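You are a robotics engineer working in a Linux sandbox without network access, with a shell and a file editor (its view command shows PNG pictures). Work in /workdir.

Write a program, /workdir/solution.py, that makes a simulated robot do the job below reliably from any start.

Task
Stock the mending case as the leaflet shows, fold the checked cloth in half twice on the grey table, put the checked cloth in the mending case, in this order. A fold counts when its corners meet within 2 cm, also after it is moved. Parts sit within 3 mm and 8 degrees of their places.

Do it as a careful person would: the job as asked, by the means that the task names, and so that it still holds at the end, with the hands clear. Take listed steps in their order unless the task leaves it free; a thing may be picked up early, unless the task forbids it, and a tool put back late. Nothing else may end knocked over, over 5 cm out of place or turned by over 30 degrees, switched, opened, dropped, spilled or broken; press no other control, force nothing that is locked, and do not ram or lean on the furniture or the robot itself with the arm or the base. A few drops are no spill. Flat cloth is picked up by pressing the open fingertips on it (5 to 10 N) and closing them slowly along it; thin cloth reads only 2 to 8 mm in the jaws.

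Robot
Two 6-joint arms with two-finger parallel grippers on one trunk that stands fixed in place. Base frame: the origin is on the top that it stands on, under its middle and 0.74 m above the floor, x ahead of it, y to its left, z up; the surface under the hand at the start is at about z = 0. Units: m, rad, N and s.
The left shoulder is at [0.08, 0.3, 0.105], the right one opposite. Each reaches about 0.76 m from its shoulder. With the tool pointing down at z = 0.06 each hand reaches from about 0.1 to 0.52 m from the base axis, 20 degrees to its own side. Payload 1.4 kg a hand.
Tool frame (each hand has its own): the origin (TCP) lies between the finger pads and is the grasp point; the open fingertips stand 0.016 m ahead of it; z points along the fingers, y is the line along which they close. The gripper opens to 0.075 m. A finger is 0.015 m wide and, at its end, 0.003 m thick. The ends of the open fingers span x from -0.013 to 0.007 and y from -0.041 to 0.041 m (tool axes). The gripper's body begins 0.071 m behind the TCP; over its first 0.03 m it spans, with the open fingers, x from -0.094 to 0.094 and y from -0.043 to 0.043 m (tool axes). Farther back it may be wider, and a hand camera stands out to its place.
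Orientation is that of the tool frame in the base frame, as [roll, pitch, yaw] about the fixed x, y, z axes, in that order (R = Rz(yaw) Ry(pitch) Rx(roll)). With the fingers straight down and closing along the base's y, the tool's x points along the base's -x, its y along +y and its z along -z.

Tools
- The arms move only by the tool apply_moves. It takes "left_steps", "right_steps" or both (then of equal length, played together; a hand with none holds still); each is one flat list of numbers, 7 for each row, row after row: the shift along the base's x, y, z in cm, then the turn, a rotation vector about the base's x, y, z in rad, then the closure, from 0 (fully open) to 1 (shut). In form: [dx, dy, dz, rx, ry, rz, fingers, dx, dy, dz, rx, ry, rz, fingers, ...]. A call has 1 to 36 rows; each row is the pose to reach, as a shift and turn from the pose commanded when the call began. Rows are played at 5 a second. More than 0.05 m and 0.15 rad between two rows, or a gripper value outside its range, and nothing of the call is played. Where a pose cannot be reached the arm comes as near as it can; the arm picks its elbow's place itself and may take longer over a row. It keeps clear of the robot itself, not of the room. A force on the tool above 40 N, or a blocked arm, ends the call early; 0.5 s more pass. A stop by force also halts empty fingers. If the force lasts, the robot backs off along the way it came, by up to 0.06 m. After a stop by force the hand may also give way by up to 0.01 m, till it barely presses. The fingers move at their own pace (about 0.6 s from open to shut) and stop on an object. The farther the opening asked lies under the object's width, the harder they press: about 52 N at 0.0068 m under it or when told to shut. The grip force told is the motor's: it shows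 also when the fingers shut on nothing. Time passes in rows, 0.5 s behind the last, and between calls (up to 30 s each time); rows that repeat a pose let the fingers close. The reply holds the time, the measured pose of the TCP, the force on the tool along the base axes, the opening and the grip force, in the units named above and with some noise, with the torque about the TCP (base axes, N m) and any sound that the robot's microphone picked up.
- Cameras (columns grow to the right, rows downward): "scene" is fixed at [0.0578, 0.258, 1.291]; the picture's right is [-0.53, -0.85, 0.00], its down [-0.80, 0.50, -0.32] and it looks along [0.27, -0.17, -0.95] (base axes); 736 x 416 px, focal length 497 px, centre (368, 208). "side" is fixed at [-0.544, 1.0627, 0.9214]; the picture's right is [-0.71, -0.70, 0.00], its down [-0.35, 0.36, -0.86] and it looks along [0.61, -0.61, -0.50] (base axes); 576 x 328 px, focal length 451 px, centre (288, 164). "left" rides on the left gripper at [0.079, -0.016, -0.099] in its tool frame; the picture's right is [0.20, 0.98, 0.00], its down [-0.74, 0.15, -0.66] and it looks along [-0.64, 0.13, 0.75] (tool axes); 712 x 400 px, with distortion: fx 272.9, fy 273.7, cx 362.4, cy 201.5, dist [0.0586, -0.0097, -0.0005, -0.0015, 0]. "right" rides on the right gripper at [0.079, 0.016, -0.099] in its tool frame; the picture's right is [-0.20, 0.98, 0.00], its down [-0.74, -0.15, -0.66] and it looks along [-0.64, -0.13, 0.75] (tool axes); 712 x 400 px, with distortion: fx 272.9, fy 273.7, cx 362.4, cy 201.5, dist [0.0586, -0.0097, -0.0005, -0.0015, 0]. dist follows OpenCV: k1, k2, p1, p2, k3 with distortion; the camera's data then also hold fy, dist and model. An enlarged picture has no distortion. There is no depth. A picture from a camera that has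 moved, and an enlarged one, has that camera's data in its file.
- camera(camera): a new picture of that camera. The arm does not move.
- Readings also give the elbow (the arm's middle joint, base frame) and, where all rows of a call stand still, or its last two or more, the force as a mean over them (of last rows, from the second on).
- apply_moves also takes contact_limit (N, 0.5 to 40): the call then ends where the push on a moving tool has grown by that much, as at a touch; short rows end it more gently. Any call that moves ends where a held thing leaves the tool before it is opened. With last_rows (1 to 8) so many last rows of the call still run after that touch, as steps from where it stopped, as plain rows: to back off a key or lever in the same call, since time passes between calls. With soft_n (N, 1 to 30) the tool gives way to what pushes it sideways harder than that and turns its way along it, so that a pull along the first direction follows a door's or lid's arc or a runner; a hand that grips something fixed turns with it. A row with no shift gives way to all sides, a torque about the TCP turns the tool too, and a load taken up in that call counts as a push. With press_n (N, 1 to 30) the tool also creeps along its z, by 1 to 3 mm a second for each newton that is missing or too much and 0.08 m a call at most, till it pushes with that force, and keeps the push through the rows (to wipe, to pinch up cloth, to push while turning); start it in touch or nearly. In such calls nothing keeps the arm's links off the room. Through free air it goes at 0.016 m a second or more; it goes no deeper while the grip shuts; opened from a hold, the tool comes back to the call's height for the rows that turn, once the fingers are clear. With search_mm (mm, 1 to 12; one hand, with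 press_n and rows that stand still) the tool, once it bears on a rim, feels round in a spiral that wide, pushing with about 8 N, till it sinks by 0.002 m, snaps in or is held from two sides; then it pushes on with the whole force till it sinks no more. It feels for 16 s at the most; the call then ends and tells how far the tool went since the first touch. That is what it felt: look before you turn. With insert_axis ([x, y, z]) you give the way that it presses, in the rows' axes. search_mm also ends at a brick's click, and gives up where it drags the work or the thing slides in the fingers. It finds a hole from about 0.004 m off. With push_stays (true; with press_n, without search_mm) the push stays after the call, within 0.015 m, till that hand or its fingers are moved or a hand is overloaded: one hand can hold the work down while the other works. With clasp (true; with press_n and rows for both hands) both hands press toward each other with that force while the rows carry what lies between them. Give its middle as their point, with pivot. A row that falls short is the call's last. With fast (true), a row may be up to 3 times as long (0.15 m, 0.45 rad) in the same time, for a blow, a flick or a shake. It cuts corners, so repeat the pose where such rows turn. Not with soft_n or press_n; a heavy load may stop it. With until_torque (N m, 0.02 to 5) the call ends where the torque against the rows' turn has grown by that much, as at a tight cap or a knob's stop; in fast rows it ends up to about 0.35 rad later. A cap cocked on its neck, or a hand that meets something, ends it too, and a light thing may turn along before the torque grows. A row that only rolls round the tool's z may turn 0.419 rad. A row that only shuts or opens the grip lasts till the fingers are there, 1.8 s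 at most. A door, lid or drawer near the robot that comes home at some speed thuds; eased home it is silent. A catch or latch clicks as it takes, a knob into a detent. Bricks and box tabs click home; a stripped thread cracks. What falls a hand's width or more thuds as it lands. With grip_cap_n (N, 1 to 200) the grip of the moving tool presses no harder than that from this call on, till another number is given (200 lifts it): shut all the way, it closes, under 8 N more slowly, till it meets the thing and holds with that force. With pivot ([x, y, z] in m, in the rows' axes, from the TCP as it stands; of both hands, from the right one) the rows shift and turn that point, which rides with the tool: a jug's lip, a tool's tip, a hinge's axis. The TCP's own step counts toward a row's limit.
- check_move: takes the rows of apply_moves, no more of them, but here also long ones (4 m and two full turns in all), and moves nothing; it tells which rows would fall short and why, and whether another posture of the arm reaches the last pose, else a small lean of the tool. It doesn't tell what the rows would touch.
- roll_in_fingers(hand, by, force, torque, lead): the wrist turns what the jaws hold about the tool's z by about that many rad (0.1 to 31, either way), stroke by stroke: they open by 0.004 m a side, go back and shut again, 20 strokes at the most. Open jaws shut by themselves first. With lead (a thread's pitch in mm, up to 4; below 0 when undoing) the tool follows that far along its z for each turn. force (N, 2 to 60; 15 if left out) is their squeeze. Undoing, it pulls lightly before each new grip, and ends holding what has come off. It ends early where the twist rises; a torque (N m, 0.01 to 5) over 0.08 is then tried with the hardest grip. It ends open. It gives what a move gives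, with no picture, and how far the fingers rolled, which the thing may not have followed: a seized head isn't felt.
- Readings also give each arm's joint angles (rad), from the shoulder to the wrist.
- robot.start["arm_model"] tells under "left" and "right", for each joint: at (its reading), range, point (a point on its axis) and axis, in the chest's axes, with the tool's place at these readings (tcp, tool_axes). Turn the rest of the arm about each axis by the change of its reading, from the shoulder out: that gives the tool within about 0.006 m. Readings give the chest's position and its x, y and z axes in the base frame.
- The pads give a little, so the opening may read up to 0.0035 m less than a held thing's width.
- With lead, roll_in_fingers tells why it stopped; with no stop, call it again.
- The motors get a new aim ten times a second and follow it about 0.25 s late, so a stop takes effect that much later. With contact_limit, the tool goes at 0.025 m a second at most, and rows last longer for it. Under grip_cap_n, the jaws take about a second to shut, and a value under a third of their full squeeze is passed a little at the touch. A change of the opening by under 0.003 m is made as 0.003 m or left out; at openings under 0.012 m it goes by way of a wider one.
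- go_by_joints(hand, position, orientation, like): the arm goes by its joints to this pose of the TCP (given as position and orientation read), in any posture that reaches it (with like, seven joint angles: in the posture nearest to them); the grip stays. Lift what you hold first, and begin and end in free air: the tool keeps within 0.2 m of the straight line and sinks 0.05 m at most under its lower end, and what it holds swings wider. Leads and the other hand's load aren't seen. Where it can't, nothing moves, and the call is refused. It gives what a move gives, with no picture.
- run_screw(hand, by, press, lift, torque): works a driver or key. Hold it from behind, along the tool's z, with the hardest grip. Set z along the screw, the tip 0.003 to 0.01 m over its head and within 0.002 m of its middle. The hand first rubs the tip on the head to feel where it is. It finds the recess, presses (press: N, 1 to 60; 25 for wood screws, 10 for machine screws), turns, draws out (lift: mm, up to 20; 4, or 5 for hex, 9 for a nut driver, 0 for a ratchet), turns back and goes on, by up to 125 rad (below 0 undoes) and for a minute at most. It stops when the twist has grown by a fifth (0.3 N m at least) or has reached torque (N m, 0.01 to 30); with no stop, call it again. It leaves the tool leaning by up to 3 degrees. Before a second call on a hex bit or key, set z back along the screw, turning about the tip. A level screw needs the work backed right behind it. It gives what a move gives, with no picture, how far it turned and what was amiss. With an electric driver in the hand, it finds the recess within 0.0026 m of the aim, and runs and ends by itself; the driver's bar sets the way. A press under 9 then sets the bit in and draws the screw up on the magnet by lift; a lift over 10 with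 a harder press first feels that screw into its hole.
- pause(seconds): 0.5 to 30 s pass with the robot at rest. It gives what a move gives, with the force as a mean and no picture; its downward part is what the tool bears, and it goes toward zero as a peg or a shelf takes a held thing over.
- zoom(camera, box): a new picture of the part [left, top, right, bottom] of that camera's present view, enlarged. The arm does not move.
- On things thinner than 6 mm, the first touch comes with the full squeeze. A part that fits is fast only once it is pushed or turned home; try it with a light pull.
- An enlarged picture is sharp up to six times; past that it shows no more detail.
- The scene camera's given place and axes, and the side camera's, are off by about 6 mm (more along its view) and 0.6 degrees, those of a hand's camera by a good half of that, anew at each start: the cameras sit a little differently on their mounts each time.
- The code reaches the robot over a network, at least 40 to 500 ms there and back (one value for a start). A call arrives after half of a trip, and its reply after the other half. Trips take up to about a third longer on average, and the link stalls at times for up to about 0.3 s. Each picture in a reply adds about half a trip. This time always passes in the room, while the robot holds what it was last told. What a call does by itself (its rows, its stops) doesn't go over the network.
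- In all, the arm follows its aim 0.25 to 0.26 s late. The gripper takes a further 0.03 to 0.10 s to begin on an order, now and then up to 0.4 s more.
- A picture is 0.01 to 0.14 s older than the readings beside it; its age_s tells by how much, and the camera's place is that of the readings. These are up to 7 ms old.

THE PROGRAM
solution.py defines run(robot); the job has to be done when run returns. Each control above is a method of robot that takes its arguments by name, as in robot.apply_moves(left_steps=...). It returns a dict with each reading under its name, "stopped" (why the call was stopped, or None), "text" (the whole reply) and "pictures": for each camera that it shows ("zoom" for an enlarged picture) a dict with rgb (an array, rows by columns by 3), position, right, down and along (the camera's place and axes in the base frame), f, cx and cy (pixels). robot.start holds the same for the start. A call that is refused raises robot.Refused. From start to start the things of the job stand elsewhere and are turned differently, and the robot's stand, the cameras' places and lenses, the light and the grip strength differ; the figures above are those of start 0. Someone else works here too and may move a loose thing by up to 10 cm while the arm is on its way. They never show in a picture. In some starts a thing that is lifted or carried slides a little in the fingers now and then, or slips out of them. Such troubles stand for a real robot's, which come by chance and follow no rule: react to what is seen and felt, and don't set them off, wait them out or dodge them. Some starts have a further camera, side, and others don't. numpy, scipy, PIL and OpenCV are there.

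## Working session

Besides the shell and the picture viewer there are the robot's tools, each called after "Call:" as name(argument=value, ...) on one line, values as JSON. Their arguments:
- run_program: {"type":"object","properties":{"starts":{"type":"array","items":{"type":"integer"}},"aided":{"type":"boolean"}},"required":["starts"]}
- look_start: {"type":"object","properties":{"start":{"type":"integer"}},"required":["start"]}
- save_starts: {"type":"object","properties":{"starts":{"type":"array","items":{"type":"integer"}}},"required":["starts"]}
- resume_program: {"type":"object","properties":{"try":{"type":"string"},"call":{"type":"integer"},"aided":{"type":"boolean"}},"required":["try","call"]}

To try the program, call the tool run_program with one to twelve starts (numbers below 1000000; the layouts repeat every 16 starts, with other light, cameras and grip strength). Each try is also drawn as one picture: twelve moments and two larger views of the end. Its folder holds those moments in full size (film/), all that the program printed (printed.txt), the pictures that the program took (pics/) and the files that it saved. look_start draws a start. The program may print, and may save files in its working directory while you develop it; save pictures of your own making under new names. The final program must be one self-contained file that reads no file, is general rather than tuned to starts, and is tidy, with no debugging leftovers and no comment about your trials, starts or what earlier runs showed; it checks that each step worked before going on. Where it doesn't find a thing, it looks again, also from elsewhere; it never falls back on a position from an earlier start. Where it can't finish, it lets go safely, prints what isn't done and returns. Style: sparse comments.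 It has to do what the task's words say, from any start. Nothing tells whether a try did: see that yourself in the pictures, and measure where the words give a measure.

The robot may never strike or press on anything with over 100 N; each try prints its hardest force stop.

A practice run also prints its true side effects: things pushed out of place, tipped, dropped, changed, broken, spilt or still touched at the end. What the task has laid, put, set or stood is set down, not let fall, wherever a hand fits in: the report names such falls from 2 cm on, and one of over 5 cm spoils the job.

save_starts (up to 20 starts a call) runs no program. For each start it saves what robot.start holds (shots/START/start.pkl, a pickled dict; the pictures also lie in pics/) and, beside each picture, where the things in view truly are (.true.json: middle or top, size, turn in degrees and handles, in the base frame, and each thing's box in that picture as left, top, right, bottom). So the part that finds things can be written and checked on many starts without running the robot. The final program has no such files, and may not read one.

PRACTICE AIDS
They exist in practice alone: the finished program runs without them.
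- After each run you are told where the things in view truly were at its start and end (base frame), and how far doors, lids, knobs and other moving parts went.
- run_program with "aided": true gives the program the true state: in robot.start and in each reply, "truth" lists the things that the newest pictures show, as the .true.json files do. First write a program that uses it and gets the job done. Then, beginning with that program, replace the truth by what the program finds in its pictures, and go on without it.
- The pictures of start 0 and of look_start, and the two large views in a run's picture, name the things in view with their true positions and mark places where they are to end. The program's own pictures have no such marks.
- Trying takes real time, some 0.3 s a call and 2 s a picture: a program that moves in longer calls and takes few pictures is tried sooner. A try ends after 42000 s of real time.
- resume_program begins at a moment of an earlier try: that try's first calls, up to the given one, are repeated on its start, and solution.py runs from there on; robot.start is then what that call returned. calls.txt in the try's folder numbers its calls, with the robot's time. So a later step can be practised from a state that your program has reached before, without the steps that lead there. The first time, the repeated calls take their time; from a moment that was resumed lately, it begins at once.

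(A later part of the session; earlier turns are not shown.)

Call:
run_program(starts=[0,2,6,9,13,29,45,61,77,93,109,125], aided=true)

```text
start 0: the program ran to its end; ended at 459 s after 246 calls; force stops 0; side effects: none; picture: runs/151_start0/film.png
truly, at the start (base frame, m): cotton spool middle [0.608, -0.289, 0.017], turned -85.0 degrees; cotton spool middle [0.57, -0.341, 0.017], turned -99.0 degrees; cotton spool middle [0.171, -0.197, 0.017], turned 55.0 degrees; cotton spool middle [0.337, -0.315, 0.017], turned 88.0 degrees; cotton spool middle [0.617, -0.213, 0.017], turned -111.0 degrees; pin pot middle [0.293, -0.381, 0.013], turned 149.0 degrees; thimble middle [0.333, -0.47, 0.011], turned -112.0 degrees; needle tube middle [0.398, -0.299, 0.031], turned 33.0 degrees; tape measure middle [0.475, -0.467, 0.008], turned -158.0 degrees; checked cloth middle [0.386, 0.232, 0.001], its own corners [[0.227, 0.417, 0.002], [0.205, 0.084, 0.001], [0.536, 0.055, 0.001], [0.559, 0.388, 0.001]], 100% lying open; grey table top [0.348, 0.08, 0.0], turned -90.0 degrees; mending case top [0.441, -0.142, 0.005], turned -90.0 degrees; mending case middle [0.398, -0.142, 0.017], turned -90.0 degrees; mending kit leaflet middle [0.647, 0.203, 0.143], turned -90.0 degrees
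truly, at the end (base frame, m): cotton spool middle [0.608, -0.289, 0.017], turned -85.0 degrees; cotton spool middle [0.57, -0.341, 0.017], turned -99.0 degrees; cotton spool middle [0.171, -0.197, 0.017], turned 55.0 degrees; cotton spool middle [0.337, -0.315, 0.017], turned 88.0 degrees; cotton spool middle [0.617, -0.213, 0.017], turned -111.0 degrees; pin pot middle [0.293, -0.381, 0.013], turned 149.0 degrees; needle tube middle [0.398, -0.299, 0.031], turned 33.0 degrees; tape measure middle [0.475, -0.467, 0.008], turned -158.0 degrees; checked cloth middle [0.337, 0.158, 0.006], its own corners [[0.282, 0.066, 0.012], [0.281, 0.067, 0.001], [0.276, 0.071, 0.002], [0.263, 0.069, 0.008]], 28% lying open; grey table top [0.348, 0.08, 0.0], turned -90.0 degrees; mending case top [0.441, -0.142, 0.005], turned -90.0 degrees; mending case middle [0.398, -0.142, 0.017], turned -90.0 degrees

start 2: the program ran to its end; ended at 272 s after 197 calls; force stops 0; side effects: none; picture: runs/151_start2/film.png
truly, at the start (base frame, m): cotton spool middle [0.306, -0.59, 0.017], turned 42.0 degrees; cotton spool middle [0.118, -0.582, 0.017], turned -128.0 degrees; cotton spool middle [0.396, -0.587, 0.017], turned -150.0 degrees; cotton spool middle [-0.015, -0.398, 0.017], turned 23.0 degrees; cotton spool middle [0.114, -0.524, 0.017], turned 66.0 degrees; pin pot middle [0.403, -0.642, 0.013], turned 72.0 degrees; thimble middle [0.24, -0.616, 0.011], turned 137.0 degrees; needle tube middle [0.537, -0.478, 0.031], turned -17.0 degrees; tape measure middle [0.127, -0.659, 0.008], turned 171.0 degrees; checked cloth middle [0.277, -0.04, 0.001], its own corners [[0.059, 0.07, 0.002], [0.166, -0.246, 0.001], [0.483, -0.146, 0.001], [0.377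, 0.17, 0.001]], 100% lying open; grey table top [0.298, -0.17, 0.0], turned -90.0 degrees; mending case top [0.391, -0.392, 0.005], turned -90.0 degrees; mending case middle [0.348, -0.392, 0.017], turned -90.0 degrees; mending kit leaflet middle [0.613, -0.023, 0.143], turned -88.0 degrees
truly, at the end (base frame, m): cotton spool middle [0.306, -0.59, 0.017], turned 42.0 degrees; cotton spool middle [0.118, -0.582, 0.017], turned -128.0 degrees; cotton spool middle [0.396, -0.587, 0.017], turned -150.0 degrees; cotton spool middle [-0.015, -0.398, 0.017], turned 23.0 degrees; cotton spool middle [0.114, -0.524, 0.017], turned 66.0 degrees; pin pot middle [0.403, -0.642, 0.013], turned 72.0 degrees; thimble middle [0.24, -0.616, 0.011], turned 137.0 degrees; needle tube middle [0.537, -0.478, 0.031], turned -17.0 degrees; tape measure middle [0.127, -0.659, 0.008], turned 171.0 degrees; checked cloth middle [0.339, 0.008, 0.004], its own corners [[0.274, -0.077, 0.013], [0.273, -0.08, 0.001], [0.265, -0.079, 0.001], [0.267, -0.079, 0.013]], 28% lying open; grey table top [0.298, -0.17, 0.0], turned -90.0 degrees; mending case top [0.391, -0.392, 0.005], turned -90.0 degrees; mending case middle [0.348, -0.392, 0.017], turned -90.0 degrees

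start 6: the program ran to its end; ended at 345 s after 257 calls; force stops 0; side effects: none; picture: runs/151_start6/film.png
truly, at the start (base frame, m): cotton spool middle [0.381, -0.362, 0.017], turned -148.0 degrees; cotton spool middle [0.199, -0.219, 0.017], turned 176.0 degrees; cotton spool middle [0.358, -0.48, 0.017], turned -150.0 degrees; cotton spool middle [0.137, -0.377, 0.017], turned 28.0 degrees; cotton spool middle [0.444, -0.449, 0.017], turned 179.0 degrees; pin pot middle [0.237, -0.303, 0.013], turned 19.0 degrees; thimble middle [0.129, -0.243, 0.011], turned -41.0 degrees; needle tube middle [0.496, -0.3, 0.031], turned -67.0 degrees; tape measure middle [0.555, -0.318, 0.008], turned -37.0 degrees; checked cloth middle [0.4, 0.235, 0.001], its own corners [[0.222, 0.401, 0.002], [0.237, 0.067, 0.001], [0.569, 0.076, 0.001], [0.554, 0.409, 0.001]], 100% lying open; grey table top [0.348, 0.08, 0.0], turned -90.0 degrees; mending case top [0.441, -0.142, 0.005], turned -90.0 degrees; mending case middle [0.398, -0.142, 0.017], turned -90.0 degrees; mending kit leaflet middle [0.666, 0.253, 0.143], turned -89.0 degrees
truly, at the end (base frame, m): cotton spool middle [0.381, -0.362, 0.017], turned -148.0 degrees; cotton spool middle [0.199, -0.219, 0.017], turned 176.0 degrees; cotton spool middle [0.358, -0.48, 0.017], turned -150.0 degrees; cotton spool middle [0.137, -0.377, 0.017], turned 28.0 degrees; pin pot middle [0.237, -0.303, 0.013], turned 19.0 degrees; thimble middle [0.129, -0.243, 0.011], turned -41.0 degrees; needle tube middle [0.496, -0.3, 0.031], turned -67.0 degrees; tape measure middle [0.555, -0.318, 0.008], turned -37.0 degrees; checked cloth middle [0.36, 0.162, 0.005], its own corners [[0.299, 0.07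, 0.013], [0.294, 0.073, 0.001], [0.289, 0.076, 0.002], [0.296, 0.071, 0.011]], 28% lying open; grey table top [0.348, 0.08, 0.0], turned -90.0 degrees; mending case top [0.441, -0.142, 0.005], turned -90.0 degrees; mending case middle [0.398, -0.142, 0.017], turned -90.0 degrees

start 9: the program ran to its end; ended at 329 s after 197 calls; force stops 0; side effects: none; picture: runs/151_start9/film.png
truly, at the start (base frame, m): cotton spool middle [0.367, -0.557, 0.017], turned -92.0 degrees; cotton spool middle [0.422, -0.606, 0.017], turned 103.0 degrees; cotton spool middle [0.454, -0.67, 0.017], turned 170.0 degrees; cotton spool middle [0.14, -0.508, 0.017], turned 2.0 degrees; cotton spool middle [0.188, -0.489, 0.017], turned 12.0 degrees; pin pot middle [0.661, -0.443, 0.013], turned 84.0 degrees; thimble middle [0.395, -0.515, 0.011], turned 91.0 degrees; needle tube middle [0.45, -0.559, 0.031], turned -173.0 degrees; tape measure middle [0.298, -0.525, 0.008], turned -175.0 degrees; checked cloth middle [0.336, 0.042, 0.001], its own corners [[0.105, 0.118, 0.002], [0.256, -0.179, 0.001], [0.555, -0.034, 0.001], [0.404, 0.264, 0.001]], 100% lying open; grey table top [0.348, -0.12, 0.0], turned -90.0 degrees; mending case top [0.441, -0.342, 0.005], turned -90.0 degrees; mending kit leaflet middle [0.66, 0.069, 0.143], turned -92.0 degrees; mending case middle [0.398, -0.342, 0.017], turned -90.0 degrees
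truly, at the end (base frame, m): cotton spool middle [0.367, -0.557, 0.017], turned -92.0 degrees; cotton spool middle [0.422, -0.606, 0.017], turned 103.0 degrees; cotton spool middle [0.454, -0.67, 0.017], turned 170.0 degrees; cotton spool middle [0.14, -0.508, 0.017], turned 2.0 degrees; cotton spool middle [0.188, -0.489, 0.017], turned 12.0 degrees; pin pot middle [0.661, -0.443, 0.013], turned 84.0 degrees; thimble middle [0.395, -0.515, 0.011], turned 91.0 degrees; needle tube middle [0.45, -0.559, 0.031], turned -173.0 degrees; tape measure middle [0.298, -0.525, 0.008], turned -175.0 degrees; checked cloth middle [0.343, 0.046, 0.005], its own corners [[0.267, -0.035, 0.014], [0.273, -0.034, 0.001], [0.266, -0.035, 0.002], [0.257, -0.034, 0.009]], 28% lying open; grey table top [0.348, -0.12, 0.0], turned -90.0 degrees; mending case top [0.441, -0.342, 0.005], turned -90.0 degrees; mending case middle [0.398, -0.342, 0.017], turned -90.0 degrees; mending kit leaflet middle [0.66, 0.069, 0.143], turned -92.0 degrees

start 13: the program ran to its end; ended at 306 s after 203 calls; force stops 0; side effects: none; picture: runs/151_start13/film.png
truly, at the start (base frame, m): cotton spool middle [0.056, -0.473, 0.017], turned -27.0 degrees; cotton spool middle [0.288, -0.62, 0.017], turned 107.0 degrees; cotton spool middle [0.468, -0.498, 0.017], turned 150.0 degrees; cotton spool middle [0.14, -0.47, 0.017], turned 128.0 degrees; cotton spool middle [0.198, -0.545, 0.017], turned -156.0 degrees; pin pot middle [0.396, -0.567, 0.013], turned 113.0 degrees; thimble middle [0.585, -0.343, 0.011], turned 150.0 degrees; needle tube middle [0.487, -0.581, 0.031], turned -117.0 degrees; tape measure middle [0.256, -0.475, 0.008], turned 70.0 degrees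; checked cloth middle [0.334, 0.066, 0.001], its own corners [[0.168, 0.244, 0.002], [0.159, -0.089, 0.001], [0.491, -0.105, 0.001], [0.5, 0.229, 0.001]], 100% lying open; grey table top [0.298, -0.07, 0.0], turned -90.0 degrees; mending case top [0.391, -0.292, 0.005], turned -90.0 degrees; mending kit leaflet middle [0.613, 0.055, 0.143], turned -87.0 degrees
truly, at the end (base frame, m): cotton spool middle [0.056, -0.473, 0.017], turned -27.0 degrees; cotton spool middle [0.288, -0.62, 0.017], turned 107.0 degrees; cotton spool middle [0.468, -0.498, 0.017], turned 150.0 degrees; cotton spool middle [0.198, -0.545, 0.017], turned -156.0 degrees; pin pot middle [0.396, -0.567, 0.013], turned 113.0 degrees; thimble middle [0.585, -0.343, 0.011], turned 150.0 degrees; needle tube middle [0.487, -0.581, 0.031], turned -117.0 degrees; tape measure middle [0.256, -0.475, 0.008], turned 70.0 degrees; checked cloth middle [0.326, 0.092, 0.005], its own corners [[0.252, 0.016, 0.017], [0.239, 0.019, 0.001], [0.232, 0.022, 0.001], [0.247, 0.02, 0.012]], 28% lying open; grey table top [0.298, -0.07, 0.0], turned -90.0 degrees; mending case top [0.391, -0.292, 0.005], turned -90.0 degrees; mending case middle [0.348, -0.292, 0.017], turned -90.0 degrees; mending kit leaflet middle [0.613, 0.055, 0.143], turned -87.0 degrees

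start 29: the program ran to its end; ended at 289 s after 199 calls; force stops 0; side effects: none; picture: runs/151_start29/film.png
truly, at the start (base frame, m): cotton spool middle [0.056, -0.473, 0.017], turned -27.0 degrees; cotton spool middle [0.288, -0.62, 0.017], turned 107.0 degrees; cotton spool middle [0.468, -0.498, 0.017], turned 150.0 degrees; cotton spool middle [0.14, -0.47, 0.017], turned 128.0 degrees; cotton spool middle [0.198, -0.545, 0.017], turned -156.0 degrees; pin pot middle [0.396, -0.567, 0.013], turned 113.0 degrees; thimble middle [0.585, -0.343, 0.011], turned 150.0 degrees; needle tube middle [0.487, -0.581, 0.031], turned -117.0 degrees; tape measure middle [0.256, -0.475, 0.008], turned 70.0 degrees; checked cloth middle [0.334, 0.066, 0.001], its own corners [[0.168, 0.244, 0.002], [0.159, -0.089, 0.001], [0.491, -0.105, 0.001], [0.5, 0.229, 0.001]], 100% lying open; grey table top [0.298, -0.07, 0.0], turned -90.0 degrees; mending case top [0.391, -0.292, 0.005], turned -90.0 degrees; mending kit leaflet middle [0.613, 0.055, 0.143], turned -87.0 degrees
truly, at the end (base frame, m): cotton spool middle [0.056, -0.473, 0.017], turned -27.0 degrees; cotton spool middle [0.288, -0.62, 0.017], turned 107.0 degrees; cotton spool middle [0.468, -0.498, 0.017], turned 150.0 degrees; cotton spool middle [0.14, -0.47, 0.017], turned 128.0 degrees; cotton spool middle [0.198, -0.545, 0.017], turned -156.0 degrees; pin pot middle [0.396, -0.567, 0.013], turned 113.0 degrees; thimble middle [0.585, -0.343, 0.011], turned 150.0 degrees; needle tube middle [0.487, -0.581, 0.031], turned -117.0 degrees; tape measure middle [0.256, -0.475, 0.008], turned 70.0 degrees; checked cloth middle [0.338, 0.069, 0.005], its own corners [[0.262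, -0.014, 0.015], [0.272, -0.019, 0.001], [0.261, -0.016, 0.001], [0.273, -0.019, 0.015]], 28% lying open; grey table top [0.298, -0.07, 0.0], turned -90.0 degrees; mending case top [0.391, -0.292, 0.005], turned -90.0 degrees; mending case middle [0.348, -0.292, 0.017], turned -90.0 degrees; mending kit leaflet middle [0.613, 0.055, 0.143], turned -87.0 degrees

start 45: the program ran to its end; ended at 295 s after 203 calls; force stops 0; side effects: none; picture: runs/151_start45/film.png
truly, at the start (base frame, m): cotton spool middle [0.056, -0.473, 0.017], turned -27.0 degrees; cotton spool middle [0.288, -0.62, 0.017], turned 107.0 degrees; cotton spool middle [0.468, -0.498, 0.017], turned 150.0 degrees; cotton spool middle [0.14, -0.47, 0.017], turned 128.0 degrees; cotton spool middle [0.198, -0.545, 0.017], turned -156.0 degrees; pin pot middle [0.396, -0.567, 0.013], turned 113.0 degrees; thimble middle [0.585, -0.343, 0.011], turned 150.0 degrees; needle tube middle [0.487, -0.581, 0.031], turned -117.0 degrees; tape measure middle [0.256, -0.475, 0.008], turned 70.0 degrees; checked cloth middle [0.334, 0.066, 0.001], its own corners [[0.168, 0.244, 0.002], [0.159, -0.089, 0.001], [0.491, -0.105, 0.001], [0.5, 0.229, 0.001]], 100% lying open; grey table top [0.298, -0.07, 0.0], turned -90.0 degrees; mending case top [0.391, -0.292, 0.005], turned -90.0 degrees; mending kit leaflet middle [0.613, 0.055, 0.143], turned -87.0 degrees
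truly, at the end (base frame, m): cotton spool middle [0.056, -0.473, 0.017], turned -27.0 degrees; cotton spool middle [0.288, -0.62, 0.017], turned 107.0 degrees; cotton spool middle [0.468, -0.498, 0.017], turned 150.0 degrees; pin pot middle [0.396, -0.567, 0.013], turned 113.0 degrees; thimble middle [0.585, -0.343, 0.011], turned 150.0 degrees; needle tube middle [0.487, -0.581, 0.031], turned -117.0 degrees; tape measure middle [0.256, -0.475, 0.008], turned 70.0 degrees; checked cloth middle [0.333, 0.077, 0.005], its own corners [[0.266, -0.006, 0.019], [0.267, -0.01, 0.001], [0.255, -0.003, 0.001], [0.264, -0.007, 0.004]], 27% lying open; grey table top [0.298, -0.07, 0.0], turned -90.0 degrees; mending case top [0.391, -0.292, 0.005], turned -90.0 degrees; mending case middle [0.348, -0.292, 0.017], turned -90.0 degrees; mending kit leaflet middle [0.613, 0.055, 0.143], turned -87.0 degrees

start 61: the program ran to its end; ended at 296 s after 202 calls; force stops 0; side effects: none; picture: runs/151_start61/film.png
truly, at the start (base frame, m): cotton spool middle [0.056, -0.473, 0.017], turned -27.0 degrees; cotton spool middle [0.288, -0.62, 0.017], turned 107.0 degrees; cotton spool middle [0.468, -0.498, 0.017], turned 150.0 degrees; cotton spool middle [0.14, -0.47, 0.017], turned 128.0 degrees; cotton spool middle [0.198, -0.545, 0.017], turned -156.0 degrees; pin pot middle [0.396, -0.567, 0.013], turned 113.0 degrees; thimble middle [0.585, -0.343, 0.011], turned 150.0 degrees; needle tube middle [0.487, -0.581, 0.031], turned -117.0 degrees; tape measure middle [0.256, -0.475, 0.008], turned 70.0 degrees; checked cloth middle [0.334, 0.066, 0.001], its own corners [[0.168, 0.244, 0.002], [0.159, -0.089, 0.001], [0.491, -0.105, 0.001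], [0.5, 0.229, 0.001]], 100% lying open; grey table top [0.298, -0.07, 0.0], turned -90.0 degrees; mending case top [0.391, -0.292, 0.005], turned -90.0 degrees; mending kit leaflet middle [0.613, 0.055, 0.143], turned -87.0 degrees
truly, at the end (base frame, m): cotton spool middle [0.056, -0.473, 0.017], turned -27.0 degrees; cotton spool middle [0.288, -0.62, 0.017], turned 107.0 degrees; cotton spool middle [0.468, -0.498, 0.017], turned 150.0 degrees; cotton spool middle [0.14, -0.47, 0.017], turned 128.0 degrees; cotton spool middle [0.198, -0.545, 0.017], turned -156.0 degrees; pin pot middle [0.396, -0.567, 0.013], turned 113.0 degrees; thimble middle [0.585, -0.343, 0.011], turned 150.0 degrees; needle tube middle [0.487, -0.581, 0.031], turned -117.0 degrees; tape measure middle [0.256, -0.475, 0.008], turned 70.0 degrees; checked cloth middle [0.357, 0.084, 0.005], its own corners [[0.284, 0.005, 0.015], [0.284, -0.002, 0.001], [0.278, -0.001, 0.002], [0.284, 0.002, 0.011]], 28% lying open; grey table top [0.298, -0.07, 0.0], turned -90.0 degrees; mending case top [0.391, -0.292, 0.005], turned -90.0 degrees; mending case middle [0.348, -0.292, 0.017], turned -90.0 degrees; mending kit leaflet middle [0.613, 0.055, 0.143], turned -87.0 degrees

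start 77: the program ran to its end; ended at 276 s after 200 calls; force stops 0; side effects: none; picture: runs/151_start77/film.png
truly, at the start (base frame, m): cotton spool middle [0.056, -0.473, 0.017], turned -27.0 degrees; cotton spool middle [0.288, -0.62, 0.017], turned 107.0 degrees; cotton spool middle [0.468, -0.498, 0.017], turned 150.0 degrees; cotton spool middle [0.14, -0.47, 0.017], turned 128.0 degrees; cotton spool middle [0.198, -0.545, 0.017], turned -156.0 degrees; pin pot middle [0.396, -0.567, 0.013], turned 113.0 degrees; thimble middle [0.585, -0.343, 0.011], turned 150.0 degrees; needle tube middle [0.487, -0.581, 0.031], turned -117.0 degrees; tape measure middle [0.256, -0.475, 0.008], turned 70.0 degrees; checked cloth middle [0.334, 0.066, 0.001], its own corners [[0.168, 0.244, 0.002], [0.159, -0.089, 0.001], [0.491, -0.105, 0.001], [0.5, 0.229, 0.001]], 100% lying open; grey table top [0.298, -0.07, 0.0], turned -90.0 degrees; mending case top [0.391, -0.292, 0.005], turned -90.0 degrees; mending kit leaflet middle [0.613, 0.055, 0.143], turned -87.0 degrees
truly, at the end (base frame, m): cotton spool middle [0.056, -0.473, 0.017], turned -27.0 degrees; cotton spool middle [0.288, -0.62, 0.017], turned 107.0 degrees; cotton spool middle [0.468, -0.498, 0.017], turned 150.0 degrees; cotton spool middle [0.198, -0.545, 0.017], turned -156.0 degrees; pin pot middle [0.396, -0.567, 0.013], turned 113.0 degrees; thimble middle [0.585, -0.343, 0.011], turned 150.0 degrees; needle tube middle [0.487, -0.581, 0.031], turned -117.0 degrees; tape measure middle [0.256, -0.475, 0.008], turned 70.0 degrees; checked cloth middle [0.339, 0.073, 0.006], its own corners [[0.273, -0.003, 0.017], [0.284, -0.022, 0.001], [0.279, -0.024, 0.003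], [0.284, -0.013, 0.018]], 27% lying open; grey table top [0.298, -0.07, 0.0], turned -90.0 degrees; mending case top [0.391, -0.292, 0.005], turned -90.0 degrees; mending case middle [0.348, -0.292, 0.017], turned -90.0 degrees; mending kit leaflet middle [0.613, 0.055, 0.143], turned -87.0 degrees

start 93: the program ran to its end; ended at 287 s after 205 calls; force stops 0; side effects: none; picture: runs/151_start93/film.png
truly, at the start (base frame, m): cotton spool middle [0.056, -0.473, 0.017], turned -27.0 degrees; cotton spool middle [0.288, -0.62, 0.017], turned 107.0 degrees; cotton spool middle [0.468, -0.498, 0.017], turned 150.0 degrees; cotton spool middle [0.14, -0.47, 0.017], turned 128.0 degrees; cotton spool middle [0.198, -0.545, 0.017], turned -156.0 degrees; pin pot middle [0.396, -0.567, 0.013], turned 113.0 degrees; thimble middle [0.585, -0.343, 0.011], turned 150.0 degrees; needle tube middle [0.487, -0.581, 0.031], turned -117.0 degrees; tape measure middle [0.256, -0.475, 0.008], turned 70.0 degrees; checked cloth middle [0.334, 0.066, 0.001], its own corners [[0.168, 0.244, 0.002], [0.159, -0.089, 0.001], [0.491, -0.105, 0.001], [0.5, 0.229, 0.001]], 100% lying open; grey table top [0.298, -0.07, 0.0], turned -90.0 degrees; mending case top [0.391, -0.292, 0.005], turned -90.0 degrees; mending kit leaflet middle [0.613, 0.055, 0.143], turned -87.0 degrees
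truly, at the end (base frame, m): cotton spool middle [0.056, -0.473, 0.017], turned -27.0 degrees; cotton spool middle [0.288, -0.62, 0.017], turned 107.0 degrees; cotton spool middle [0.468, -0.498, 0.017], turned 150.0 degrees; cotton spool middle [0.14, -0.47, 0.017], turned 128.0 degrees; cotton spool middle [0.198, -0.545, 0.017], turned -156.0 degrees; pin pot middle [0.396, -0.567, 0.013], turned 113.0 degrees; thimble middle [0.585, -0.343, 0.011], turned 150.0 degrees; needle tube middle [0.487, -0.581, 0.031], turned -117.0 degrees; tape measure middle [0.256, -0.475, 0.008], turned 70.0 degrees; checked cloth middle [0.344, 0.071, 0.005], its own corners [[0.274, -0.014, 0.012], [0.274, -0.012, 0.001], [0.266, -0.013, 0.003], [0.27, -0.015, 0.011]], 28% lying open; grey table top [0.298, -0.07, 0.0], turned -90.0 degrees; mending case top [0.391, -0.292, 0.005], turned -90.0 degrees; mending case middle [0.348, -0.292, 0.017], turned -90.0 degrees; mending kit leaflet middle [0.613, 0.055, 0.143], turned -87.0 degrees

start 109: the program ran to its end; ended at 276 s after 200 calls; force stops 0; side effects: none; picture: runs/151_start109/film.png
truly, at the start (base frame, m): cotton spool middle [0.056, -0.473, 0.017], turned -27.0 degrees; cotton spool middle [0.288, -0.62, 0.017], turned 107.0 degrees; cotton spool middle [0.468, -0.498, 0.017], turned 150.0 degrees; cotton spool middle [0.14, -0.47, 0.017], turned 128.0 degrees; cotton spool middle [0.198, -0.545, 0.017], turned -156.0 degrees; pin pot middle [0.396, -0.567, 0.013], turned 113.0 degrees; thimble middle [0.585, -0.343, 0.011], turned 150.0 degrees; needle tube middle [0.487, -0.581, 0.031], turned -117.0 degrees; tape measure middle [0.256, -0.475, 0.008], turned 70.0 degrees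; checked cloth middle [0.334, 0.066, 0.001], its own corners [[0.168, 0.244, 0.002], [0.159, -0.089, 0.001], [0.491, -0.105, 0.001], [0.5, 0.229, 0.001]], 100% lying open; grey table top [0.298, -0.07, 0.0], turned -90.0 degrees; mending case top [0.391, -0.292, 0.005], turned -90.0 degrees; mending kit leaflet middle [0.613, 0.055, 0.143], turned -87.0 degrees
truly, at the end (base frame, m): cotton spool middle [0.056, -0.473, 0.017], turned -27.0 degrees; cotton spool middle [0.288, -0.62, 0.017], turned 107.0 degrees; cotton spool middle [0.468, -0.498, 0.017], turned 150.0 degrees; cotton spool middle [0.14, -0.47, 0.017], turned 128.0 degrees; cotton spool middle [0.198, -0.545, 0.017], turned -156.0 degrees; pin pot middle [0.396, -0.567, 0.013], turned 113.0 degrees; thimble middle [0.585, -0.343, 0.011], turned 150.0 degrees; needle tube middle [0.487, -0.581, 0.031], turned -117.0 degrees; tape measure middle [0.256, -0.475, 0.008], turned 70.0 degrees; checked cloth middle [0.344, 0.07, 0.004], its own corners [[0.275, -0.006, 0.016], [0.278, -0.016, 0.001], [0.27, -0.021, 0.002], [0.27, -0.012, 0.019]], 28% lying open; grey table top [0.298, -0.07, 0.0], turned -90.0 degrees; mending case top [0.391, -0.292, 0.005], turned -90.0 degrees; mending case middle [0.348, -0.292, 0.017], turned -90.0 degrees; mending kit leaflet middle [0.613, 0.055, 0.143], turned -87.0 degrees

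start 125: the program ran to its end; ended at 273 s after 202 calls; force stops 0; side effects: none; picture: runs/151_start125/film.png
truly, at the start (base frame, m): cotton spool middle [0.056, -0.473, 0.017], turned -27.0 degrees; cotton spool middle [0.288, -0.62, 0.017], turned 107.0 degrees; cotton spool middle [0.468, -0.498, 0.017], turned 150.0 degrees; cotton spool middle [0.14, -0.47, 0.017], turned 128.0 degrees; cotton spool middle [0.198, -0.545, 0.017], turned -156.0 degrees; pin pot middle [0.396, -0.567, 0.013], turned 113.0 degrees; thimble middle [0.585, -0.343, 0.011], turned 150.0 degrees; needle tube middle [0.487, -0.581, 0.031], turned -117.0 degrees; tape measure middle [0.256, -0.475, 0.008], turned 70.0 degrees; checked cloth middle [0.334, 0.066, 0.001], its own corners [[0.168, 0.244, 0.002], [0.159, -0.089, 0.001], [0.491, -0.105, 0.001], [0.5, 0.229, 0.001]], 100% lying open; grey table top [0.298, -0.07, 0.0], turned -90.0 degrees; mending case top [0.391, -0.292, 0.005], turned -90.0 degrees; mending kit leaflet middle [0.613, 0.055, 0.143], turned -87.0 degrees; mending case middle [0.348, -0.292, 0.017], turned -90.0 degrees
truly, at the end (base frame, m): cotton spool middle [0.056, -0.473, 0.017], turned -27.0 degrees; cotton spool middle [0.288, -0.62, 0.017], turned 107.0 degrees; cotton spool middle [0.468, -0.498, 0.017], turned 150.0 degrees; cotton spool middle [0.14, -0.47, 0.017], turned 128.0 degrees; cotton spool middle [0.198, -0.545, 0.017], turned -156.0 degrees; pin pot middle [0.396, -0.567, 0.013], turned 113.0 degrees; thimble middle [0.585, -0.343, 0.011], turned 150.0 degrees; needle tube middle [0.487, -0.581, 0.031], turned -117.0 degrees; tape measure middle [0.256, -0.475, 0.008], turned 70.0 degrees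; checked cloth middle [0.337, 0.071, 0.005], its own corners [[0.267, -0.015, 0.012], [0.269, -0.012, 0.001], [0.259, -0.014, 0.002], [0.261, -0.016, 0.011]], 28% lying open; grey table top [0.298, -0.07, 0.0], turned -90.0 degrees; mending case top [0.391, -0.292, 0.005], turned -90.0 degrees; mending case middle [0.348, -0.292, 0.017], turned -90.0 degrees; mending kit leaflet middle [0.613, 0.055, 0.143], turned -87.0 degrees
```

```bash
cd /workdir && cat > f11.py <<'E'
from t78 import *
D=rows(sys.argv[1]); f=lambda *k:','.join('%d'%round(D[n][i]) for n in k)
for i in np.argsort(D['dp0']): print(D['run'][i].replace('_start','/'),'dp',f('dp0','dp3'),'in',f('in0','in3'),'tip',f('tip','pull'),'g',D['lgap'][i],D['gap'][i],'sz',f('sz0','sz3'),'L',f('land'),'>',f('x0','y0','z0'),f('x3','y3','z3'),'M',f('M'))
E
python3 f11.py 151; grep -h -E "TROUBLE|CRASH" runs/151*/log.txt | cut -c1-150
```

```text
151/2 dp 29,16 in 31,32 tip -13,4 g 2.8 2.5 sz 8,19 L 21 > 5,2,12 -2,0,12 M 15
151/125 dp 32,18 in 27,32 tip -12,5 g 3.0 2.6 sz 9,18 L 18 > 3,-2,10 -3,-3,10 M 13
151/29 dp 33,18 in 28,29 tip -16,6 g 2.3 3.2 sz -3,8 L 32 > -4,4,14 6,-2,14 M 18
151/61 dp 34,22 in 25,26 tip -11,8 g 3.0 2.4 sz -2,17 L 18 > 3,6,14 3,4,10 M 15
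151/93 dp 34,21 in 26,27 tip -12,4 g 2.9 2.7 sz 10,17 L 18 > 4,-2,10 0,-2,9 M 12
151/9 dp 35,22 in 27,29 tip -12,7 g 2.4 2.9 sz 7,10 L 22 > -2,0,12 -12,0,8 M 17
151/13 dp 36,24 in 27,28 tip -15,8 g 3.0 3.4 sz 3,19 L 56 > 16,-4,16 12,0,11 M 26
151/0 dp 37,24 in 26,26 tip -15,5 g 3.1 2.9 sz 13,22 L 28 > 4,-3,10 -16,0,6 M 19
151/6 dp 38,24 in 26,28 tip -15,6 g 4.0 3.0 sz 7,22 L 30 > 8,-4,12 4,-4,10 M 16
151/77 dp 38,26 in 23,26 tip -14,3 g 2.6 3.2 sz -1,3 L 28 > -8,20,15 2,10,16 M 27
151/45 dp 39,20 in 28,19 tip -14,1 g 3.2 2.6 sz 2,4 L 30 > 5,0,18 3,0,3 M 21
151/109 dp 41,30 in 27,29 tip -15,4 g 2.7 7.7 sz -1,4 L 18 > 1,12,14 -4,6,18 M 21
```

```bash
cd /workdir; cat t71.py; cat > t79.py <<'E'
"""t79.py CAM 'tag,tag' half run/start ...: crops round the fingertips of the first CAM view after each 'now tag' of fold 2 (tag#k = k-th)"""
import sys,re,cv2,numpy as np
from devlib import *
E
sed -n 1,60p devlib.py
```

```text
from devlib import *
rows=[]
for d,sel in [a.split(':') for a in sys.argv[2:]]:
    V=runviews(d); tcase=truecase(int(d.split('start')[1])%16)
    cor=lambda m:apply(m['case']@inverse(tcase),[c for c in m['truth'] if 'own_corners' in c][0]['own_corners'])
    I=[i for i,m in enumerate(V) if m['camera']!='scene' and m['who'][-1]==sys.argv[1]]
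    ims=[]
    for i in [I[int(k,36)] for k in sel]:
        m=V[i]; v=load(m); C=cor(m); uv=v.project(C); c=v.project(tip(m['tool'])*[1,1,0]); s=v.scale(C[0])*.11; W=330
        M=np.array([[W/s,0,W/2-c[0]*W/s],[0,W/s,130-c[1]*W/s]]); im=cv2.warpAffine(bgr(v),M,(W,230),flags=cv2.INTER_CUBIC); im=cv2.convertScaleAbs(im,alpha=1.2)
        for k,col in ((0,(0,0,255)),(3,(0,255,255)),(2,(0,255,0))): dots(im,M@np.r_[uv[k],1],col,2)
        ims.append(im)
    rows.append(np.hstack(ims))
cv2.imwrite('v/a.png',np.vstack(rows))
import glob,pickle,json,sys,time
from mont import mont
def dev(*a,level=1,**k):
    if level<=VERB: print(*[np.round(x,4) if isinstance(x,(np.ndarray,float,np.floating)) else x for x in a])
VERB=1
for f in sorted(glob.glob('/workdir/src/[0-9]*.py')): exec(compile(open(f).read(),f,'exec'))
np.set_printoptions(precision=4,suppress=True,linewidth=200)
def picframe(p): return pose(p['position'],Rotation.from_matrix(np.array([p['right'],p['down'],p['along']]).T).as_matrix())
def shot(i,name='scene'):
    p=pickle.load(open(f'/workdir/shots/{i}/start.pkl','rb'))['pictures'][name]; rgb=p['rgb']
    if 'dist' in p:
        K=np.array([[p['f'],0,p['cx']-.5],[0,p['fy'],p['cy']-.5],[0,0,1]]); K2=K.copy(); K2[1,1]=p['f']; rgb=cv2.undistort(rgb,K,p['dist'],None,K2)
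    return View(rgb,p['f'],(p['cx'],p['cy']),picframe(p),tint(grey_of(rgb))-TABLE_TINT)
def truth(i):
    T={}
    for j in range(i%16,36,16):
      for f in glob.glob(f'/workdir/shots/{j}/pics/*.true.json'):
        for t in json.load(open(f))['things']: T[(t['name'],tuple(t.get('centre',t.get('top'))))]=t
    return list(T.values())
def bgr(v): return np.ascontiguousarray(v.rgb[...,::-1].astype(np.uint8))
def dots(im,uv,col=(0,255,0),r=0):
    for u,v in uv.reshape(-1,2):
        if 0<=u<im.shape[1]-1 and 0<=v<im.shape[0]-1: cv2.circle(im,(int(round(u)),int(round(v))),r,col,-1)
    return im
def truecase(i):
    tr=[t for t in truth(i) if t['name']=='mending case' and 'top' in t][0]['top']; return pose([tr[0]-.18,tr[1],0])
def trueparts(i):
    T=[t for t in json.load(open(f'/workdir/v/parts.json'))[str(i%16)].items()]
    return {k:np.array(v+[0.]) for k,v in T}
def fingers_in_camera(gap,mount=CAMERA):
    return [apply(inverse(mount),[[x,s*(gap/2+t),z] for x,z in FINGER for t in (0,finger_thickness(z))]) for s in (1,-1)]
def picview(f,cast=None,gap=.075):
    p=json.load(open(f[:-4]+'.json')); rgb=cv2.imread(f)[...,::-1]
    if 'dist' in p:
        K=np.array([[p['f'],0,p['cx']-.5],[0,p['fy'],p['cy']-.5],[0,0,1]]); K2=K.copy(); K2[1,1]=p['f']; rgb=cv2.undistort(rgb,K,np.array(p['dist']),None,K2)
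    return View(rgb,p['f'],(p['cx'],p['cy']),picframe(p),tint(grey_of(rgb))-TABLE_TINT if cast is None else cast,fingers_in_camera(gap) if gap is not None else ())

def runviews(run):
    """views of a run: list of dicts with .view loaded lazily"""
    d=glob.glob(f'/workdir/runs/{run}')[0]; out=[]
    with open(d+'/views.pkl','rb') as f:
        while True:
            try: out.append(pickle.load(f))
            except EOFError: break
    fs=sorted(glob.glob(d+'/pics/*_zoom.png'),key=lambda f:int(f.split('/')[-1].split('_')[0]))
    if len(fs)!=len(out): print('pictures',len(fs),'views',len(out))
    for m,f in zip(out[::-1],fs[::-1]): m['file']=f
    return out
def load(m): return View(cv2.imread(m['file'])[...,::-1],m['focal'],m['centre'],m['frame'],m['cast'],m['screens'])
def state(f):
    import io
    class U(pickle.Unpickler):
        def persistent_load(self, name): return globals()[name]
    return U(open('/workdir/runs/'+f,'rb')).load()
```

```bash
cd /workdir && cat > t79.py <<'E'
"""t79.py CAM 'tag,tag#k' size cols run/start ...: crops round corner 0 in the first CAM view after each 'now tag' of fold 2"""
from devlib import *
import re
ims=[]; size=float(sys.argv[3]); cols=int(sys.argv[4]); W=1320//cols; H=int(W*.8)
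for d in sys.argv[5:]:
    d=d.replace('/','_start'); V=runviews(d); tcase=truecase(int(d.split('start')[1])%16); t=open(f'runs/{d}/log.txt').read(); t=t[t.rfind('STATE ready2')+1:]
    for tag in sys.argv[2].split(','):
        tag,k=(tag.split('#')+[0])[:2]; at=[m.start() for m in re.finditer('now '+tag,t)][int(k)]
        m=V[int(re.search(r'view (\d+) '+sys.argv[1],t[at:])[1])]; v=load(m)
        C=apply(m['case']@inverse(tcase),[c for c in m['truth'] if 'own_corners' in c][0]['own_corners']); uv=v.project(C); c=uv[[0,3]].mean(0); s=v.scale(C[0])*size
        M=np.array([[W/s,0,W/2-c[0]*W/s],[0,W/s,H*.6-c[1]*W/s]]); im=cv2.warpAffine(bgr(v),M,(W,H),flags=cv2.INTER_CUBIC); im=cv2.convertScaleAbs(im,alpha=200/np.percentile(im,90))
        for k,col in ((0,(0,0,255)),(3,(0,255,255)),(2,(0,255,0))): dots(im,M@np.r_[uv[k],1],col,2)
        cv2.putText(im,d[9:],(2,12),0,.45,(0,0,255)); ims.append(im)
ims+=[ims[0]*0]*(-len(ims)%cols)
cv2.imwrite('v/a.png',np.vstack([np.hstack(ims[i:i+cols]) for i in range(0,len(ims),cols)]))
E
python3 t79.py right pressed,shut,open .085 6 151/2 151/125 151/29 151/61 151/93 151/9 151/13 151/0 151/77 151/109
```

```text
(no output)
```

View /workdir/v/a.png

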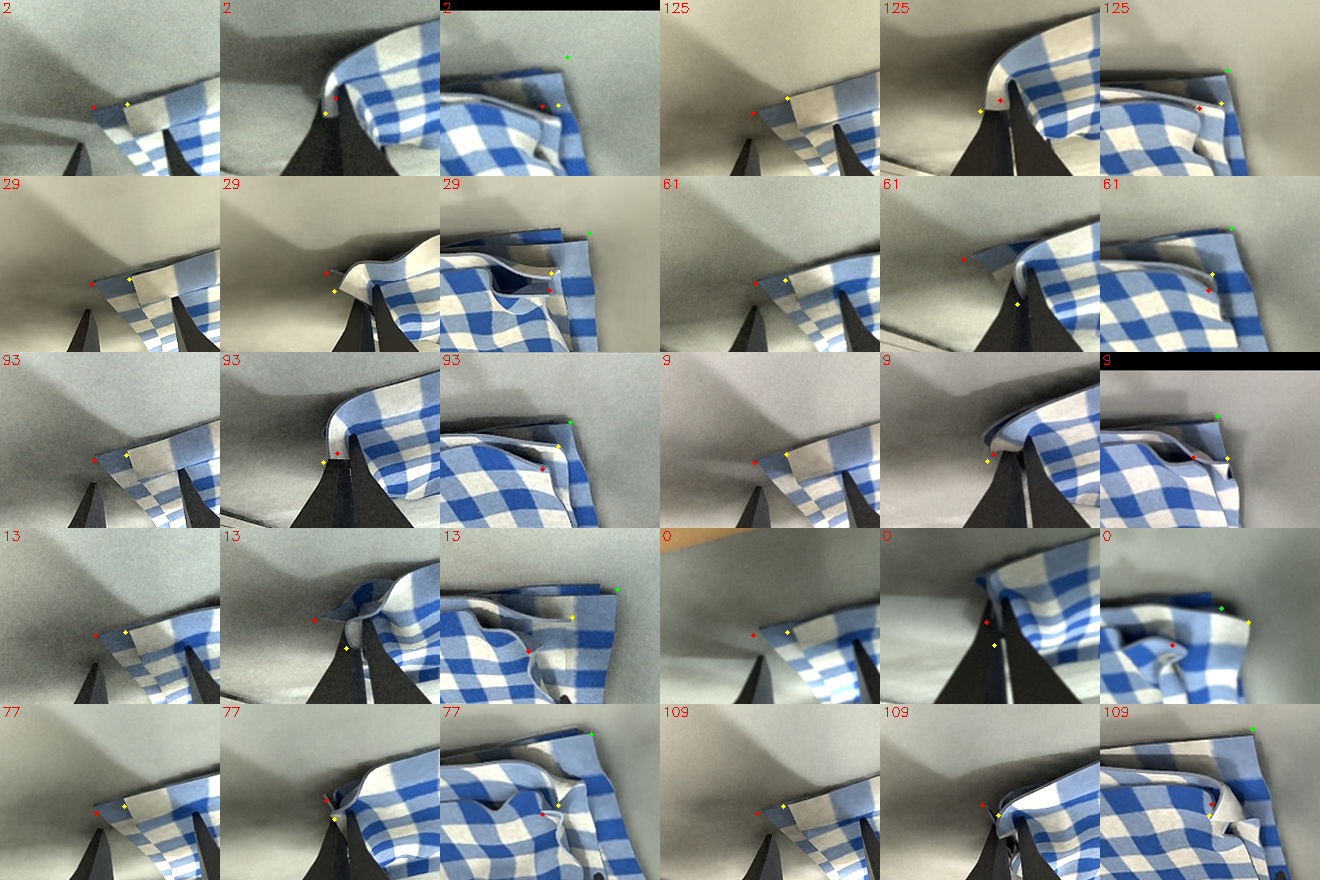

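```bash
cd /workdir && cat > e.py <<'E'
from ed import *
between('7_cloth.py',"    def pinch(self, arms, attempt):","    def settle(self, *stop):",'''    def pinch(self, arms, attempt):
        """Gather the edge between one fingertip on the cloth and one that sweeps in from beside it."""
        depths = dict(zip(self.arms, np.add(self.DEPTHS, .002 * attempt)))
        opening = max(depths.values()) + .008

        def tool(arm, height, gap):
            if self.LAYERS == 1:
                return self.tool(arm, depths[arm] - opening, height, -.03, gap)
            return self.tool(arm, depths[arm], height, -.0022 / max(gap, .025), -gap)

        def pressed(arm, gap):
            return arm.pressing(shifted(tool(arm, 0, gap), self.LEAD * self.onward), PINCH_FORCE)

        for arm in arms:
            arm.set_opening(opening)
        self.rig.carry({arm: [tool(arm, .04, opening)] for arm in arms})
        self.see_corners(arms, 1)
        self.within_reach()
        for arm in arms:
            arm.settle(tool(arm, .002 + .005 * self.LAYERS, opening))
        self.rig.play({arm: ([arm.pressing(tool(arm, 0, opening), PINCH_FORCE * share) for share in (0, .3, .6, 1, 1)], None)
                       for arm in arms})
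        dev_now(self.rig, 'pressed'); dev_look(arms)  #D
        self.rig.play({arm: ([pressed(arm, opening)], None) for arm in arms})
        dev_now(self.rig, 'loaded')  #D
        squeeze(self.rig, {arm: partial(pressed, arm) for arm in arms}, opening)
        dev_now(self.rig, 'shut'); dev_look(arms)  #D
        self.rig.carry({arm: [shifted(arm.tool, height * Z) for height in (0, .012)] for arm in arms}, .006)

''')
sub('7_cloth.py',"    LAYERS, INSETS, SPLAYS, STRETCH = 1, (.021, .021), (.15, .15), .011\n","    LAYERS, INSETS, DEPTHS, SPLAYS, LEAD, STRETCH = 1, (.021, .021), (.032, .032), (.15, .15), 0, .011\n")
sub('7_cloth.py',"    LAYERS, INSETS, SPLAYS, STRETCH = 2, (.028, .029), (.6, .55), .005\n","    LAYERS, INSETS, DEPTHS, SPLAYS, LEAD, STRETCH = 2, (.028, .029), (.031, .027), (.6, .55), .011, .005\n")
E
python3 e.py; grep -n "^from\|^import" src/1_geometry.py; grep -c "def settle(self, \*stop)" src/7_cloth.py
cat > x/c19.py <<'E'

def run(robot):
  try:
    n,rig=ready(robot); T.update(now=1,room=1); T.update(VAR.get(n,{})); dev('VAR',VAR.get(n)); virtual_parts(rig); f=Folder(rig)
    [setattr(SecondFold,k,v) for k,v in T.items() if k.isupper()]; [setattr(FirstFold,k[2:],v) for k,v in T.items() if k[:2]=='f_']
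    f.persist(f.fold_twice)
    if T.get('stow'): f.persist(f.stow)
  except Exception as e: dev('CRASH',repr(e),[(x.name,x.lineno) for x in traceback.extract_tb(e.__traceback__)])
E
for s in 2 125 93 29 61 9; do sed -n '/STATE ready2/,$p' runs/151_start$s/log.txt | grep -E "now (pressed|loaded|shut)" | cut -d' ' -f6,7,12 | tr '\n' '|'; echo; done
```

```text
2:from contextlib import suppress
3:from functools import cached_property, partial
4:from itertools import product
6:import cv2
7:import numpy as np
8:from scipy.optimize import least_squares, linear_sum_assignment
9:from scipy.spatial.transform import Rotation, Slerp
1
466,-61,1 136,-89,1 457,-30,4|466,-61,1 136,-89,1 456,-30,5|446,-43,13 140,-85,1 444,-30,5|
469,-8,1 137,-31,1 457,19,3|469,-8,1 137,-31,1 456,20,3|447,11,12 142,-30,1 445,21,3|
466,-13,1 136,-31,1 452,13,3|466,-13,1 136,-31,1 450,14,2|443,1,13 140,-31,1 440,16,3|
466,-22,1 134,-39,1 453,6,3|466,-22,1 134,-38,1 452,7,3|451,-15,1 140,-38,1 437,9,4|
466,-16,1 134,-38,1 452,9,3|466,-16,1 134,-37,1 451,9,3|462,-12,1 142,-33,1 441,11,3|
466,-45,1 133,-64,1 451,-18,2|466,-45,1 133,-64,1 451,-18,3|449,-28,10 140,-63,1 439,-16,3|
```

```bash
cd /workdir && cat > x/var.py <<'E'
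_S=[0,2,6,9,13,29,45,61,77,93,109,125]
_V=[(.027,.029),(.027,.025),(.024,.029),(.024,.025)]
VAR={n:dict(DEPTHS=(.03,_V[i%4][0]), INSETS=(.028,_V[i%4][1]), look=1) for i,n in enumerate(_S)}
E
python3 bx.py x/var.py x/c19.py; python3 -u mock.py 2 | tail -3
```

```text
2596 lines
== 2
16 26s  slide [0.3    0.0378 0.    ] -0.2 left right [0.29 0.11 0.29 0.16] [ 0.29 -0.13  0.25 -0.07] expect sheet [302.  31.] 0.03 [340. 340.] 0.93
67 149s  slide [0.285  0.0028 0.    ] -1.5708 left right [0.32 0.17 0.4  0.  ] [ 0.32 -0.07  0.16  0.  ] expect sheet [288.   3.] -1.50 [166. 333.] 1.00
```

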